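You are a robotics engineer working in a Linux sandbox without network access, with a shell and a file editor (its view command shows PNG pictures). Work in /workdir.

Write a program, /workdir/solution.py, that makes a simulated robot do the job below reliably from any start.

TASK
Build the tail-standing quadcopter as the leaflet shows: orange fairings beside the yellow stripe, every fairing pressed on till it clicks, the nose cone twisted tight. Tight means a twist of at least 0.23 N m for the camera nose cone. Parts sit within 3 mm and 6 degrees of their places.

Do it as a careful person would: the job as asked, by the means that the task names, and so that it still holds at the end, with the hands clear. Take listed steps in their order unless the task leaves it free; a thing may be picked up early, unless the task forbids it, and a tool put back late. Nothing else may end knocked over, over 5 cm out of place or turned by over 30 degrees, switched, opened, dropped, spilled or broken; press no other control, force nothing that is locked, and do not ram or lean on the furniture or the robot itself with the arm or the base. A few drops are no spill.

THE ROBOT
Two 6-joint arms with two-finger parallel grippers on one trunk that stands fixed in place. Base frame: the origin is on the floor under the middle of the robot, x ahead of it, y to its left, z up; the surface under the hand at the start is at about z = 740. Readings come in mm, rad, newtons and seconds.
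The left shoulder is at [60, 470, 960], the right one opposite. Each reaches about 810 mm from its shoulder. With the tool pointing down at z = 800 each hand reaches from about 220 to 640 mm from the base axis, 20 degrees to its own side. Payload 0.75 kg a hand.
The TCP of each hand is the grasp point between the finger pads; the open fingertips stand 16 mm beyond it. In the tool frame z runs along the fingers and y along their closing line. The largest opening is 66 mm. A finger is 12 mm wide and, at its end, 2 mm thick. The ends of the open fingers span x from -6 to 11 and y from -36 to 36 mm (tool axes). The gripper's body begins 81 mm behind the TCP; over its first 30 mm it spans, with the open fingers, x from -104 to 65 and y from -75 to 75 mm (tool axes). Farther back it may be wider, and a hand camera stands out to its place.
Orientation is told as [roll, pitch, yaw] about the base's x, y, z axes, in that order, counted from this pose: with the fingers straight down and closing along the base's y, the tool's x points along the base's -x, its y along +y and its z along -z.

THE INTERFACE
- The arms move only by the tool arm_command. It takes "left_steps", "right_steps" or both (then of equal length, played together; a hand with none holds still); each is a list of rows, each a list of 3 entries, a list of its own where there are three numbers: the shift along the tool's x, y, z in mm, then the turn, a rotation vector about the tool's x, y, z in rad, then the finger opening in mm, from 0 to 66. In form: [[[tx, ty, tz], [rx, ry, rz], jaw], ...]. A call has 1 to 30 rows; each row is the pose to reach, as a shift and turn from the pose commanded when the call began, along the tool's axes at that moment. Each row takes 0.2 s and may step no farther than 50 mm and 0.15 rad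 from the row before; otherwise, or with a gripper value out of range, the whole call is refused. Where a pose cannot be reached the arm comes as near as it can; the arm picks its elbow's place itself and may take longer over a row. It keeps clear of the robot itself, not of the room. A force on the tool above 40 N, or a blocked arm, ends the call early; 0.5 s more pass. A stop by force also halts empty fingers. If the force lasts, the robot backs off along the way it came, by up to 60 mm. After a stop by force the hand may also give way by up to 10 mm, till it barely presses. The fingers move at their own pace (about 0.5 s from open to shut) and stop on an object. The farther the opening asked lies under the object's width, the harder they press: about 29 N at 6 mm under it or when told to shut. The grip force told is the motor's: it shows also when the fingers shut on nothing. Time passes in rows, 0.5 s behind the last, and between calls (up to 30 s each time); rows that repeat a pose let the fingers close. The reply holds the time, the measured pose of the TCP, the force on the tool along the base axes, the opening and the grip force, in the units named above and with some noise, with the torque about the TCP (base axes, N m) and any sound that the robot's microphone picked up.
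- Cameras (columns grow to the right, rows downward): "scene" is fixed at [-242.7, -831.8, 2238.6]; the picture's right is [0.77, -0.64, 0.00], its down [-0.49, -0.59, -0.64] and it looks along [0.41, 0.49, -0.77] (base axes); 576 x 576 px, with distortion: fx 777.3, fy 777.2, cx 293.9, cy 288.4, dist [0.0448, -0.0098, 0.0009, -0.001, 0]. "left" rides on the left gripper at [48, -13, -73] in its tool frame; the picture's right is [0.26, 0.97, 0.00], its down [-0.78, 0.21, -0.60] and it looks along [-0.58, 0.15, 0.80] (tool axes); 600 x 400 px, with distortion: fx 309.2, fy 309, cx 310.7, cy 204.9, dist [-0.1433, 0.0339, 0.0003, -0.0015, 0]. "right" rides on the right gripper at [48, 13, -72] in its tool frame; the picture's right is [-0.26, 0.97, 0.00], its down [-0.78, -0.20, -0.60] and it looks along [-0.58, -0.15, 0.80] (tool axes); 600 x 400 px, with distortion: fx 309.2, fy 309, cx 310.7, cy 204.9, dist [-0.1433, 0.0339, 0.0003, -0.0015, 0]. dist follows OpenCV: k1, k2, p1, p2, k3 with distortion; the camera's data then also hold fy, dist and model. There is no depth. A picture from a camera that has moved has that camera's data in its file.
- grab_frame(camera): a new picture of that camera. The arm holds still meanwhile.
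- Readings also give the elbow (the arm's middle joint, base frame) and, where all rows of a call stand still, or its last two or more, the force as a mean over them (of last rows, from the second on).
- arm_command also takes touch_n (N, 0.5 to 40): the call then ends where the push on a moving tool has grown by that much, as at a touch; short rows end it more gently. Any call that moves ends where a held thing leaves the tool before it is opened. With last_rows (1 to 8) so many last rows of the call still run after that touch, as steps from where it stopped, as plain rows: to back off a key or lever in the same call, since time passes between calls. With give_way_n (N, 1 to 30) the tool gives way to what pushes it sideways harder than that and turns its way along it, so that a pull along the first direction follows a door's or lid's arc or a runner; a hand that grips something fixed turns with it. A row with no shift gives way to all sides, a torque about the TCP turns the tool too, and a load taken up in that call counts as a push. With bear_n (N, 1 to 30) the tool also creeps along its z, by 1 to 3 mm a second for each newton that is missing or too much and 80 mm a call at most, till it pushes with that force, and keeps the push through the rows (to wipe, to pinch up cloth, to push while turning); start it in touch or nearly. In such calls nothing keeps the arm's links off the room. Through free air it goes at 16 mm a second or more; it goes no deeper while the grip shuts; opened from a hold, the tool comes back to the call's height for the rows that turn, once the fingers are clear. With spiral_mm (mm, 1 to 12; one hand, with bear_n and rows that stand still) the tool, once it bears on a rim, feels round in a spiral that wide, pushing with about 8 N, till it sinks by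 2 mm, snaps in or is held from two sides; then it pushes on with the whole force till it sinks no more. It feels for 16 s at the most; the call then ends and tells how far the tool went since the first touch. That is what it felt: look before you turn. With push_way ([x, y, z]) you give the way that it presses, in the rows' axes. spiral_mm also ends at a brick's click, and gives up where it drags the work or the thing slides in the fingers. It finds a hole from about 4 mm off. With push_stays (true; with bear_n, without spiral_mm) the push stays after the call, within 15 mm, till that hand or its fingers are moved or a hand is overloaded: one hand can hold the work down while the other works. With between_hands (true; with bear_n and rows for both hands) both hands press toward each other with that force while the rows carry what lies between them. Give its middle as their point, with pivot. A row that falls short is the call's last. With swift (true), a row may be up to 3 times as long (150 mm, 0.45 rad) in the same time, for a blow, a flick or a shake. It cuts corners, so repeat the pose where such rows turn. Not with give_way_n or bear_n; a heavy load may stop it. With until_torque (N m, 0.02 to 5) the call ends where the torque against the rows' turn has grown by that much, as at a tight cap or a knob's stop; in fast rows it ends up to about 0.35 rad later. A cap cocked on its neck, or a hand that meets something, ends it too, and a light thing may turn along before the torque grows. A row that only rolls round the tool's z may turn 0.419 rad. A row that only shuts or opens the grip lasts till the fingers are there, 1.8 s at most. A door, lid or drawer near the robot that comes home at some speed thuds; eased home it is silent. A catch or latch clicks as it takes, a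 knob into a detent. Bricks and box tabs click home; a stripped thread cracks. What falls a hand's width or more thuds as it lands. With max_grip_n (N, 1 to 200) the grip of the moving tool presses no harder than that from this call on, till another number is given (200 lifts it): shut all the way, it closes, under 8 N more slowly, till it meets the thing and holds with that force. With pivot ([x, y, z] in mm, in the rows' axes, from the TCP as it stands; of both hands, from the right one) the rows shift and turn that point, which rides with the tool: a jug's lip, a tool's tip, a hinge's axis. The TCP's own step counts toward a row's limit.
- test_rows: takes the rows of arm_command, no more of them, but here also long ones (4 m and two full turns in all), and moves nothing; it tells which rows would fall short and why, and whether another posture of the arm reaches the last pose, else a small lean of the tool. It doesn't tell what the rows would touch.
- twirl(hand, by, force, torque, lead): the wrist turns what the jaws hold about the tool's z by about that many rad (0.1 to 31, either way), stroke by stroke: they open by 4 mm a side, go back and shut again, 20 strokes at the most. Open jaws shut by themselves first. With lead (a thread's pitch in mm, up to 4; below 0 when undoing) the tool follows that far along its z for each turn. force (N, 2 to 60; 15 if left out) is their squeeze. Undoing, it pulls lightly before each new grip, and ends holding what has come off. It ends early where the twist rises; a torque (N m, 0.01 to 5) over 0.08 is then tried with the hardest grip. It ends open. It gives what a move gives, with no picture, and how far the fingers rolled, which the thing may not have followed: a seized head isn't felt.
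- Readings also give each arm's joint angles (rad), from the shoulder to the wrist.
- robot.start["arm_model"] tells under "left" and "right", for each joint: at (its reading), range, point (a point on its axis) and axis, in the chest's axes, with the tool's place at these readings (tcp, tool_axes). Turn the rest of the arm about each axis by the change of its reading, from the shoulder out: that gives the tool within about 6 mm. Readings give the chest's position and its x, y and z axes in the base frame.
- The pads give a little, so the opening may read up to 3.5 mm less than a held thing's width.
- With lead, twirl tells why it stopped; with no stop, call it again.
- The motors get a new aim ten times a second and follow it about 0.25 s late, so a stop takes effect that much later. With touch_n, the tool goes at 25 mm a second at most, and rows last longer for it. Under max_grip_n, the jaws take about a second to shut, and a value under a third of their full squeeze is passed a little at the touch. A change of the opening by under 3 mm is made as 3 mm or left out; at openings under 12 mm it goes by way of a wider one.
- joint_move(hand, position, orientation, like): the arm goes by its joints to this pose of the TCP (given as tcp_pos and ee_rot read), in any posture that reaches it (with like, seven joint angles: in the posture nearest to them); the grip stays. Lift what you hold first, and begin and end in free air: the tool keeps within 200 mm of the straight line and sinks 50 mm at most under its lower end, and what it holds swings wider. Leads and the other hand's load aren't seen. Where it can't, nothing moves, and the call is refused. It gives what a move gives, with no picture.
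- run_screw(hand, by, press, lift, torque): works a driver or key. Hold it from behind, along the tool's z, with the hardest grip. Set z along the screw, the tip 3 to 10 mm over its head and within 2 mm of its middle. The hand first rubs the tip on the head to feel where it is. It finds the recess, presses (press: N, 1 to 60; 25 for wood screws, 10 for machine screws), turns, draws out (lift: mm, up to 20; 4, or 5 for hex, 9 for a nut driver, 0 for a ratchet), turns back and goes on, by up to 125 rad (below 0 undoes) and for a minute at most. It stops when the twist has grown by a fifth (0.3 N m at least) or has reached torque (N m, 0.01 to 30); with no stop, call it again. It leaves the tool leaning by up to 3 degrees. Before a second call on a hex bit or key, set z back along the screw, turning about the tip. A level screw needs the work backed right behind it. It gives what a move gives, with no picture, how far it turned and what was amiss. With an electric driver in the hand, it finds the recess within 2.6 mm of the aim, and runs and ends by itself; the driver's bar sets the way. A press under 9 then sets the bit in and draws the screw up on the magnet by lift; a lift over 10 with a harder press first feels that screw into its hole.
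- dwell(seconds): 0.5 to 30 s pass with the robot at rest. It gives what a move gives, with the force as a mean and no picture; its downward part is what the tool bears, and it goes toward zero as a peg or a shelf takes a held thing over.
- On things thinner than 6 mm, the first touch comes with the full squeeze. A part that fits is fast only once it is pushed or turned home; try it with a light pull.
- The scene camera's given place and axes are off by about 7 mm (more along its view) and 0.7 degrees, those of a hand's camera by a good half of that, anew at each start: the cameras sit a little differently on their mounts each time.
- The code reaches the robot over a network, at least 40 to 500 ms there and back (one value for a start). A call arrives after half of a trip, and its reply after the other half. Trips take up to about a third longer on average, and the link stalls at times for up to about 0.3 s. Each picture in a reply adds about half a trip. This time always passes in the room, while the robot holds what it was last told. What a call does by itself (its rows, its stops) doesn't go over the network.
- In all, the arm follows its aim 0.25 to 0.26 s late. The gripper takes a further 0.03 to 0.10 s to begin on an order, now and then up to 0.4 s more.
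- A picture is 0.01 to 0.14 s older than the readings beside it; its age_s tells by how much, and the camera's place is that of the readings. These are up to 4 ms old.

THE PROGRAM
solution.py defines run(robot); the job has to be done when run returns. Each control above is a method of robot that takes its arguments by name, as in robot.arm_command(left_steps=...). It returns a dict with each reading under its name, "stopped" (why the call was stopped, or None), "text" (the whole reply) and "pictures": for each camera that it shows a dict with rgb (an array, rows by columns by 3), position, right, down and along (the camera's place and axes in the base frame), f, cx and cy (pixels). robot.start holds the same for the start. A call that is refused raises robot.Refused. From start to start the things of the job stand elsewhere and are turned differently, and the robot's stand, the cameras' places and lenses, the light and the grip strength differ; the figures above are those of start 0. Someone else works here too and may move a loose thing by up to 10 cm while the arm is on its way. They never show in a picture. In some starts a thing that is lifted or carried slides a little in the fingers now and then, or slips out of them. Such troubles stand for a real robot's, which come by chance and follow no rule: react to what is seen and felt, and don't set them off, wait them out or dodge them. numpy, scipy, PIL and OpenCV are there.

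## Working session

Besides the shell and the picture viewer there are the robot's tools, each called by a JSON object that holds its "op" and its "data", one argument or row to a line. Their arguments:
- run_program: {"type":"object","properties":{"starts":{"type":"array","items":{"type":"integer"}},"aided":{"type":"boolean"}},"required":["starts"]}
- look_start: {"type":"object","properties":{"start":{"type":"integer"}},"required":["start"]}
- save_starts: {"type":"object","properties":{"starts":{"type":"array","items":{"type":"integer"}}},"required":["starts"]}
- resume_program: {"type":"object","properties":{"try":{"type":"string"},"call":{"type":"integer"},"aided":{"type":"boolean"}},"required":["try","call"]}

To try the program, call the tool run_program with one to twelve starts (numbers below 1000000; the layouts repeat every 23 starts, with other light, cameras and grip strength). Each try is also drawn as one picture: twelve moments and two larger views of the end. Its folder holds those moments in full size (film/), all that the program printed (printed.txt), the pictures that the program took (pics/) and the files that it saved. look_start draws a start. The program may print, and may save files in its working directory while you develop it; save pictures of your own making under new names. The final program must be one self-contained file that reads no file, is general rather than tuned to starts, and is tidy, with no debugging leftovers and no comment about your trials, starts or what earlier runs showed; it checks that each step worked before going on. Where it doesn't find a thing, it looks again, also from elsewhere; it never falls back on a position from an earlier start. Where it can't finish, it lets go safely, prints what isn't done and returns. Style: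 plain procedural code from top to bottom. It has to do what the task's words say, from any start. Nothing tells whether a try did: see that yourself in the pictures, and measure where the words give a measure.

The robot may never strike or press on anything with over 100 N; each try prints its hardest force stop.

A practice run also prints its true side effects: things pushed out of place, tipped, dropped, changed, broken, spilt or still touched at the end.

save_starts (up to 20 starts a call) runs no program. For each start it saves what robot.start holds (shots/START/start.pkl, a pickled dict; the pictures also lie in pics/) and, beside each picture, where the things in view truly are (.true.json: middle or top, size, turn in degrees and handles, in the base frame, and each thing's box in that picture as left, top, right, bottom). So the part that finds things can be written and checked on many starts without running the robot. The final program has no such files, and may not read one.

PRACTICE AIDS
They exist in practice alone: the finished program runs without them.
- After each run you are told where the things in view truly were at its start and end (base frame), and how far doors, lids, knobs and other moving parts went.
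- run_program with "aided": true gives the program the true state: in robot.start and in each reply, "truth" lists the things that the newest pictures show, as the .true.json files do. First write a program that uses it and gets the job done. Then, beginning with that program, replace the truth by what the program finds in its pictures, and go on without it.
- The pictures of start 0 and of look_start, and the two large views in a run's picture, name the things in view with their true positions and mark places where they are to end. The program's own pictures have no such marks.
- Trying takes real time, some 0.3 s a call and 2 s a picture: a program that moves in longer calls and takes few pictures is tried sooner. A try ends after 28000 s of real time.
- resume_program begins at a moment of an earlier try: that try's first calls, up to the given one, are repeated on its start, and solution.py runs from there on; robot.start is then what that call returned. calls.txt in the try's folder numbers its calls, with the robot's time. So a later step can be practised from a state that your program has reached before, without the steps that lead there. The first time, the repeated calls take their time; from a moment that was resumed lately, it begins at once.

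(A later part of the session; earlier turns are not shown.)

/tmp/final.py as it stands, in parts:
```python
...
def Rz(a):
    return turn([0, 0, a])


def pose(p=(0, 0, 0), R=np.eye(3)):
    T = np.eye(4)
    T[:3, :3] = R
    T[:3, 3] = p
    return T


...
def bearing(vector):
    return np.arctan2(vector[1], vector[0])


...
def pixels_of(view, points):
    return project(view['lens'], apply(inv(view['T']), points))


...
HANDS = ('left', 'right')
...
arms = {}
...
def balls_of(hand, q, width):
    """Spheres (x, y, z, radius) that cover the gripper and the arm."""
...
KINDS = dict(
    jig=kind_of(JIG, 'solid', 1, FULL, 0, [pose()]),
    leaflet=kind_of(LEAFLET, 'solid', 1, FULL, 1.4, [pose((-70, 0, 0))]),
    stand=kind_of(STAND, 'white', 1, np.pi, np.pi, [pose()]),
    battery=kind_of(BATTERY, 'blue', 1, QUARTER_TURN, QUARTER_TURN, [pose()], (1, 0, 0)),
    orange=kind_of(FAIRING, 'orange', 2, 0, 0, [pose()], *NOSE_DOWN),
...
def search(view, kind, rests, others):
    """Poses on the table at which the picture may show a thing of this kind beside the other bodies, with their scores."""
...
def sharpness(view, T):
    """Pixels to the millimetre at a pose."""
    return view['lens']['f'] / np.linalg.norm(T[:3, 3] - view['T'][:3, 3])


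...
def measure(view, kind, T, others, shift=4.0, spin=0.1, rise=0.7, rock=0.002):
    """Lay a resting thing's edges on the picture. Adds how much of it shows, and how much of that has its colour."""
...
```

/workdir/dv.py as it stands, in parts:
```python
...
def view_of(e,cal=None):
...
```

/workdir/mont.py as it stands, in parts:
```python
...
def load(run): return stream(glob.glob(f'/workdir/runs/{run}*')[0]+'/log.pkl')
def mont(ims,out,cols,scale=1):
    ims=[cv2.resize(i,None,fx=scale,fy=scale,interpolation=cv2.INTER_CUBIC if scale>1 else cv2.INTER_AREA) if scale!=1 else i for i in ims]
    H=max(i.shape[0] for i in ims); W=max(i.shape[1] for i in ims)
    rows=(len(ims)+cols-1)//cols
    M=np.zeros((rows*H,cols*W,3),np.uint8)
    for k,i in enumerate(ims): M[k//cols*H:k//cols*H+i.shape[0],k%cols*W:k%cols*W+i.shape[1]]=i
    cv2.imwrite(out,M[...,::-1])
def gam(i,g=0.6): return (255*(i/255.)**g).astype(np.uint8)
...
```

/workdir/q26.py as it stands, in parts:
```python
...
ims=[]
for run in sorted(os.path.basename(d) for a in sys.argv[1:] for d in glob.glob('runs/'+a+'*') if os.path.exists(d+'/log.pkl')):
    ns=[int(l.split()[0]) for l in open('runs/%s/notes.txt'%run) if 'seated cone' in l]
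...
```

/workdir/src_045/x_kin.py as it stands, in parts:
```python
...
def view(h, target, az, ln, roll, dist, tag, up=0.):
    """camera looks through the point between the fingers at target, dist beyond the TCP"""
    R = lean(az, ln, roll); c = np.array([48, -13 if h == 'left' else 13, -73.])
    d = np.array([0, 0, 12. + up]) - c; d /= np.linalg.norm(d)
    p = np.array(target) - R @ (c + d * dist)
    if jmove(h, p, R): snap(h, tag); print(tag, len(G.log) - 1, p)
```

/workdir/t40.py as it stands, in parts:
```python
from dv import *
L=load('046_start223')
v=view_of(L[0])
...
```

```bash
cd /workdir; cat > t41.py <<'E'
from dv import *
def arms_free(view):
    mask=np.ones(view['free'].shape,np.uint8)
    for hand in HANDS:
        balls=balls_of(hand,arms[hand]['q'],66)
        for pixel,ball in zip(pixels_of(view,balls[:,:3]),balls):
            cv2.circle(mask,tuple(pixel.round().astype(int).tolist()),int((ball[3]+15)*sharpness(view,pose(ball[:3]))),0,-1)
    return mask>0
import pickle
ims=[]
runs=sorted(glob.glob('runs/04[0136]_*'))+sorted(glob.glob('runs/03[5-9]_*'))
for r in runs:
    try: e=pickle.load(open(r+'/log.pkl','rb'))
    except Exception as x: continue
    if isinstance(e,list): e=e[0]
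    if e['cam']!='scene' or e['snap'][0]['things']: continue
    out=[]
    for m in (0,1):
        v=view_of(e)
        if m: v['free']=arms_free(v)
        c=[]
        for s,T in search(v,'jig',KINDS['jig']['rests'],[])[:4]:
            fit = max((measure(v, 'jig', T @ pose(R=Rz(yaw)), (), 5.0, 0.1) for yaw in np.arange(-3, 4) * np.pi / 14), key=lambda fit: fit['count'])
            c.append((s,fit['share'],fit['count'],*fit['T'][:2,3],bearing(fit['T'][:3,0])))
        good=[x for x in c if abs(x[3]-525)<60 and -160<x[4]<60]; bad=[x for x in c if x not in good]
        out.append('%d: '%c.index(good[0])+' '.join('%.2f'%a for a in good[0][:2])+' %3d (%3d %4d %.2f)'%good[0][2:] if good else 'NONE')
        out.append('bad %.2f %.2f %3d'%tuple(np.max([x[:3] for x in bad],0)) if bad else 'bad -            ')
    print(r[5:],*out)
    if 'start223' in r or len(ims)<5: ims.append(np.where(v['free'][...,None],gam(v['rgb'].astype(np.uint8)),gam(v['rgb'].astype(np.uint8))*np.array([1,.6,.6])).astype(np.uint8))
mont(ims,'v/a.png',3)
E
time python3 t41.py
```

```text
040_start138 0: 0.83 0.59 823 (530    0 -0.00) bad 0.33 0.26 370 0: 0.83 0.58 821 (530    0 -0.00) bad 0.33 0.26 370
040_start140 0: 0.80 0.84 1239 (530   -6 -0.00) bad 0.50 0.34 479 0: 0.80 0.84 1239 (530   -6 -0.00) bad 0.50 0.34 479
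040_start142 0: 0.85 0.70 974 (532   15 0.00) bad 0.34 0.25 343 0: 0.85 0.70 974 (532   15 0.00) bad 0.34 0.25 343
040_start148 0: 0.80 0.78 1084 (521   -2 -0.00) bad 0.37 0.22 299 0: 0.80 0.78 1084 (521   -2 -0.00) bad 0.37 0.22 299
040_start151 0: 0.93 0.81 1179 (529    4 0.01) bad 0.49 0.39 614 0: 0.93 0.81 1179 (529    4 0.01) bad 0.49 0.39 614
040_start153 0: 0.51 0.48 695 (483  -30 0.02) bad 0.23 0.31 444 0: 0.42 0.82 428 (481  -31 0.02) bad -            
040_start159 0: 0.79 0.76 1052 (549  -15 0.01) bad 0.45 0.24 343 0: 0.79 0.76 1052 (549  -15 0.01) bad 0.45 0.24 343
041_start138 0: 0.83 0.59 827 (530    0 -0.00) bad 0.33 0.26 370 0: 0.83 0.59 823 (530    0 -0.00) bad 0.33 0.26 370
041_start141 0: 0.78 0.82 1185 (538  -81 0.00) bad 0.33 0.28 398 0: 0.78 0.82 1185 (538  -81 0.00) bad 0.33 0.28 398
041_start145 0: 0.86 0.93 1307 (510   10 0.01) bad 0.34 0.27 378 0: 0.86 0.93 1307 (510   10 0.01) bad 0.34 0.27 378
043_start185 0: 0.82 0.65 962 (521    9 0.00) bad 0.51 0.28 380 0: 0.82 0.65 962 (521    9 0.00) bad 0.51 0.28 380
043_start187 0: 0.84 0.83 1280 (516 -106 -0.01) bad 0.35 0.23 343 0: 0.84 0.83 1280 (516 -106 -0.01) bad 0.35 0.23 343
043_start193 0: 0.82 0.68 950 (530   -3 0.00) bad 0.44 0.24 330 0: 0.82 0.68 950 (530   -3 0.00) bad 0.44 0.24 330
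043_start195 0: 0.86 0.83 1289 (530    0 0.00) bad 0.45 0.29 415 0: 0.86 0.83 1289 (530    0 0.00) bad 0.45 0.29 415
043_start196 0: 0.78 0.73 1119 (525   -3 -0.01) bad 0.34 0.20 281 0: 0.78 0.73 1119 (525   -3 -0.01) bad 0.34 0.20 281
043_start198 0: 0.85 0.71 1045 (519   -6 0.00) bad 0.44 0.28 393 0: 0.85 0.71 1045 (519   -6 0.00) bad 0.44 0.28 393
043_start200 0: 0.74 0.86 1369 (523   -1 -0.00) bad 0.39 0.28 430 0: 0.74 0.86 1369 (523   -1 -0.00) bad 0.39 0.28 430
043_start201 0: 0.85 0.68 1017 (522 -100 -0.00) bad 0.34 0.27 395 0: 0.85 0.68 1017 (522 -100 -0.00) bad 0.34 0.27 395
043_start202 0: 0.86 0.84 1311 (527    8 0.00) bad 0.37 0.26 371 0: 0.86 0.84 1311 (527    8 0.00) bad 0.37 0.26 371
043_start203 0: 0.73 0.77 1093 (526   -7 -0.01) bad 0.37 0.26 370 0: 0.73 0.77 1093 (526   -7 -0.01) bad 0.37 0.26 370
046_start219 0: 0.59 0.75 1035 (528    1 -0.01) bad 0.30 0.26 360 0: 0.59 0.75 1035 (528    1 -0.01) bad 0.30 0.26 360
046_start220 0: 0.79 0.80 1158 (525    0 0.00) bad 0.51 0.26 363 0: 0.79 0.80 1158 (525    0 0.00) bad 0.51 0.26 363
046_start221 0: 0.86 0.68 960 (539    3 0.00) bad 0.43 0.25 335 0: 0.86 0.68 960 (539    3 0.00) bad 0.43 0.25 335
046_start222 0: 0.85 0.73 1029 (527    0 -0.01) bad 0.31 0.32 453 0: 0.85 0.73 1029 (527    0 -0.01) bad 0.31 0.32 453
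046_start223 0: 0.37 0.58 794 (518   27 0.01) bad 0.34 0.27 375 NONE bad 0.34 0.33 458
046_start224 0: 0.80 0.68 951 (554  -74 -0.00) bad 0.43 0.28 379 0: 0.80 0.68 951 (554  -74 -0.00) bad 0.43 0.28 379
046_start225 0: 0.85 0.80 1235 (521   21 -0.01) bad 0.36 0.27 395 0: 0.85 0.80 1235 (521   21 -0.01) bad 0.36 0.27 395
046_start226 0: 0.78 0.75 1102 (522   13 0.00) bad 0.37 0.26 359 0: 0.78 0.75 1102 (522   13 0.00) bad 0.37 0.26 359
046_start228 0: 0.75 0.77 1127 (530    7 0.01) bad 0.40 0.23 323 0: 0.75 0.77 1127 (530    7 0.01) bad 0.40 0.23 323
046_start230 0: 0.72 0.74 1018 (536    0 0.01) bad 0.31 0.25 343 0: 0.72 0.74 1018 (536    0 0.01) bad 0.31 0.25 343
035_start100 0: 0.83 0.75 1106 (525   23 -0.00) bad 0.36 0.24 332 0: 0.83 0.75 1106 (525   23 -0.00) bad 0.36 0.24 332
035_start92 0: 0.84 0.77 1167 (507    6 -0.01) bad 0.35 0.29 431 0: 0.84 0.77 1167 (507    6 -0.01) bad 0.35 0.29 431
035_start96 0: 0.84 0.57 790 (535   13 -0.00) bad 0.33 0.23 338 0: 0.84 0.57 790 (535   13 -0.00) bad 0.33 0.23 338
035_start97 0: 0.84 0.65 951 (526  -19 -0.01) bad 0.42 0.23 335 0: 0.84 0.65 951 (526  -19 -0.01) bad 0.42 0.23 335
035_start98 0: 0.81 0.77 1067 (532   -7 0.01) bad 0.35 0.25 353 0: 0.81 0.77 1067 (532   -7 0.01) bad 0.35 0.25 353
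035_start99 0: 0.81 0.79 1139 (529    7 0.01) bad 0.43 0.27 388 0: 0.81 0.79 1139 (529    7 0.01) bad 0.43 0.27 388
036_start101 0: 0.88 0.75 1086 (526   12 0.00) bad 0.53 0.23 360 0: 0.88 0.75 1086 (526   12 0.00) bad 0.53 0.23 360
036_start102 0: 0.81 0.75 1054 (524    1 -0.01) bad 0.32 0.25 346 0: 0.81 0.75 1054 (524    1 -0.01) bad 0.32 0.25 346
036_start104 0: 0.63 0.73 1039 (525   -5 0.00) bad 0.31 0.30 418 0: 0.60 0.73 1001 (524   -6 0.00) bad 0.31 0.30 418
036_start105 0: 0.81 0.71 990 (522   -5 0.01) bad 0.40 0.21 314 0: 0.81 0.71 990 (522   -5 0.01) bad 0.40 0.21 314
036_start106 0: 0.82 0.75 1078 (512   -8 0.01) bad 0.33 0.31 428 0: 0.82 0.75 1078 (512   -8 0.01) bad 0.33 0.31 428
036_start107 0: 0.85 0.86 1208 (501   -3 0.00) bad 0.32 0.33 458 0: 0.85 0.86 1206 (501   -3 0.00) bad 0.32 0.33 458
036_start108 0: 0.62 0.73 1012 (538  -17 0.00) bad 0.32 0.25 346 0: 0.62 0.73 1012 (538  -17 0.00) bad 0.32 0.25 346
036_start109 0: 0.75 0.70 1014 (507 -115 0.01) bad 0.31 0.24 330 0: 0.75 0.70 1014 (507 -115 0.01) bad 0.31 0.24 330
036_start110 0: 0.79 0.86 1230 (519    5 0.01) bad 0.34 0.26 371 0: 0.79 0.86 1230 (519    5 0.01) bad 0.34 0.26 371
036_start113 0: 0.83 0.80 1199 (535    4 0.01) bad 0.40 0.25 344 0: 0.83 0.80 1199 (535    4 0.01) bad 0.40 0.25 344
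036_start118 0: 0.84 0.70 998 (521 -100 0.01) bad 0.31 0.22 299 0: 0.84 0.70 998 (521 -100 0.01) bad 0.31 0.22 299
037_start101 0: 0.88 0.75 1086 (526   12 0.00) bad 0.53 0.24 361 0: 0.88 0.75 1086 (526   12 0.00) bad 0.53 0.24 361
037_start120 0: 0.84 0.70 981 (512   10 0.01) bad 0.50 0.03  45 0: 0.84 0.70 981 (512   10 0.01) bad 0.36 0.22 297
037_start70 0: 0.83 0.72 1005 (522    2 -0.01) bad 0.38 0.29 407 0: 0.83 0.72 1005 (522    2 -0.01) bad 0.38 0.29 407
037_start85 0: 0.63 0.84 1185 (534   13 0.01) bad 0.37 0.22 311 0: 0.63 0.84 1185 (534   13 0.01) bad 0.37 0.22 311
038_start101 0: 0.88 0.75 1084 (526   12 0.00) bad 0.53 0.24 366 0: 0.88 0.75 1084 (526   12 0.00) bad 0.53 0.24 366
038_start120 0: 0.84 0.70 979 (512   10 0.01) bad 0.50 0.03  43 0: 0.84 0.70 979 (512   10 0.01) bad 0.36 0.22 296
038_start70 0: 0.83 0.73 1007 (522    2 -0.01) bad 0.38 0.29 409 0: 0.83 0.73 1007 (522    2 -0.01) bad 0.38 0.29 409
038_start85 0: 0.63 0.84 1184 (534   13 0.01) bad 0.37 0.22 308 0: 0.63 0.84 1184 (534   13 0.01) bad 0.37 0.22 308
039_start101 0: 0.88 0.75 1085 (526   12 0.00) bad 0.53 0.23 361 0: 0.88 0.75 1085 (526   12 0.00) bad 0.53 0.23 361
039_start120 0: 0.84 0.70 979 (512   10 0.01) bad 0.50 0.03  43 0: 0.84 0.70 979 (512   10 0.01) bad 0.36 0.22 296
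039_start123 0: 0.83 0.70 987 (516   23 0.01) bad 0.32 0.25 350 0: 0.83 0.70 987 (516   23 0.01) bad 0.32 0.25 350
039_start70 0: 0.83 0.72 1005 (522    2 -0.01) bad 0.38 0.29 409 0: 0.83 0.72 1005 (522    2 -0.01) bad 0.38 0.29 409
039_start85 0: 0.63 0.84 1184 (534   13 0.01) bad 0.37 0.22 307 0: 0.63 0.84 1184 (534   13 0.01) bad 0.37 0.22 307
real	2m35.408s
user	2m27.925s
sys	0m2.290s
```

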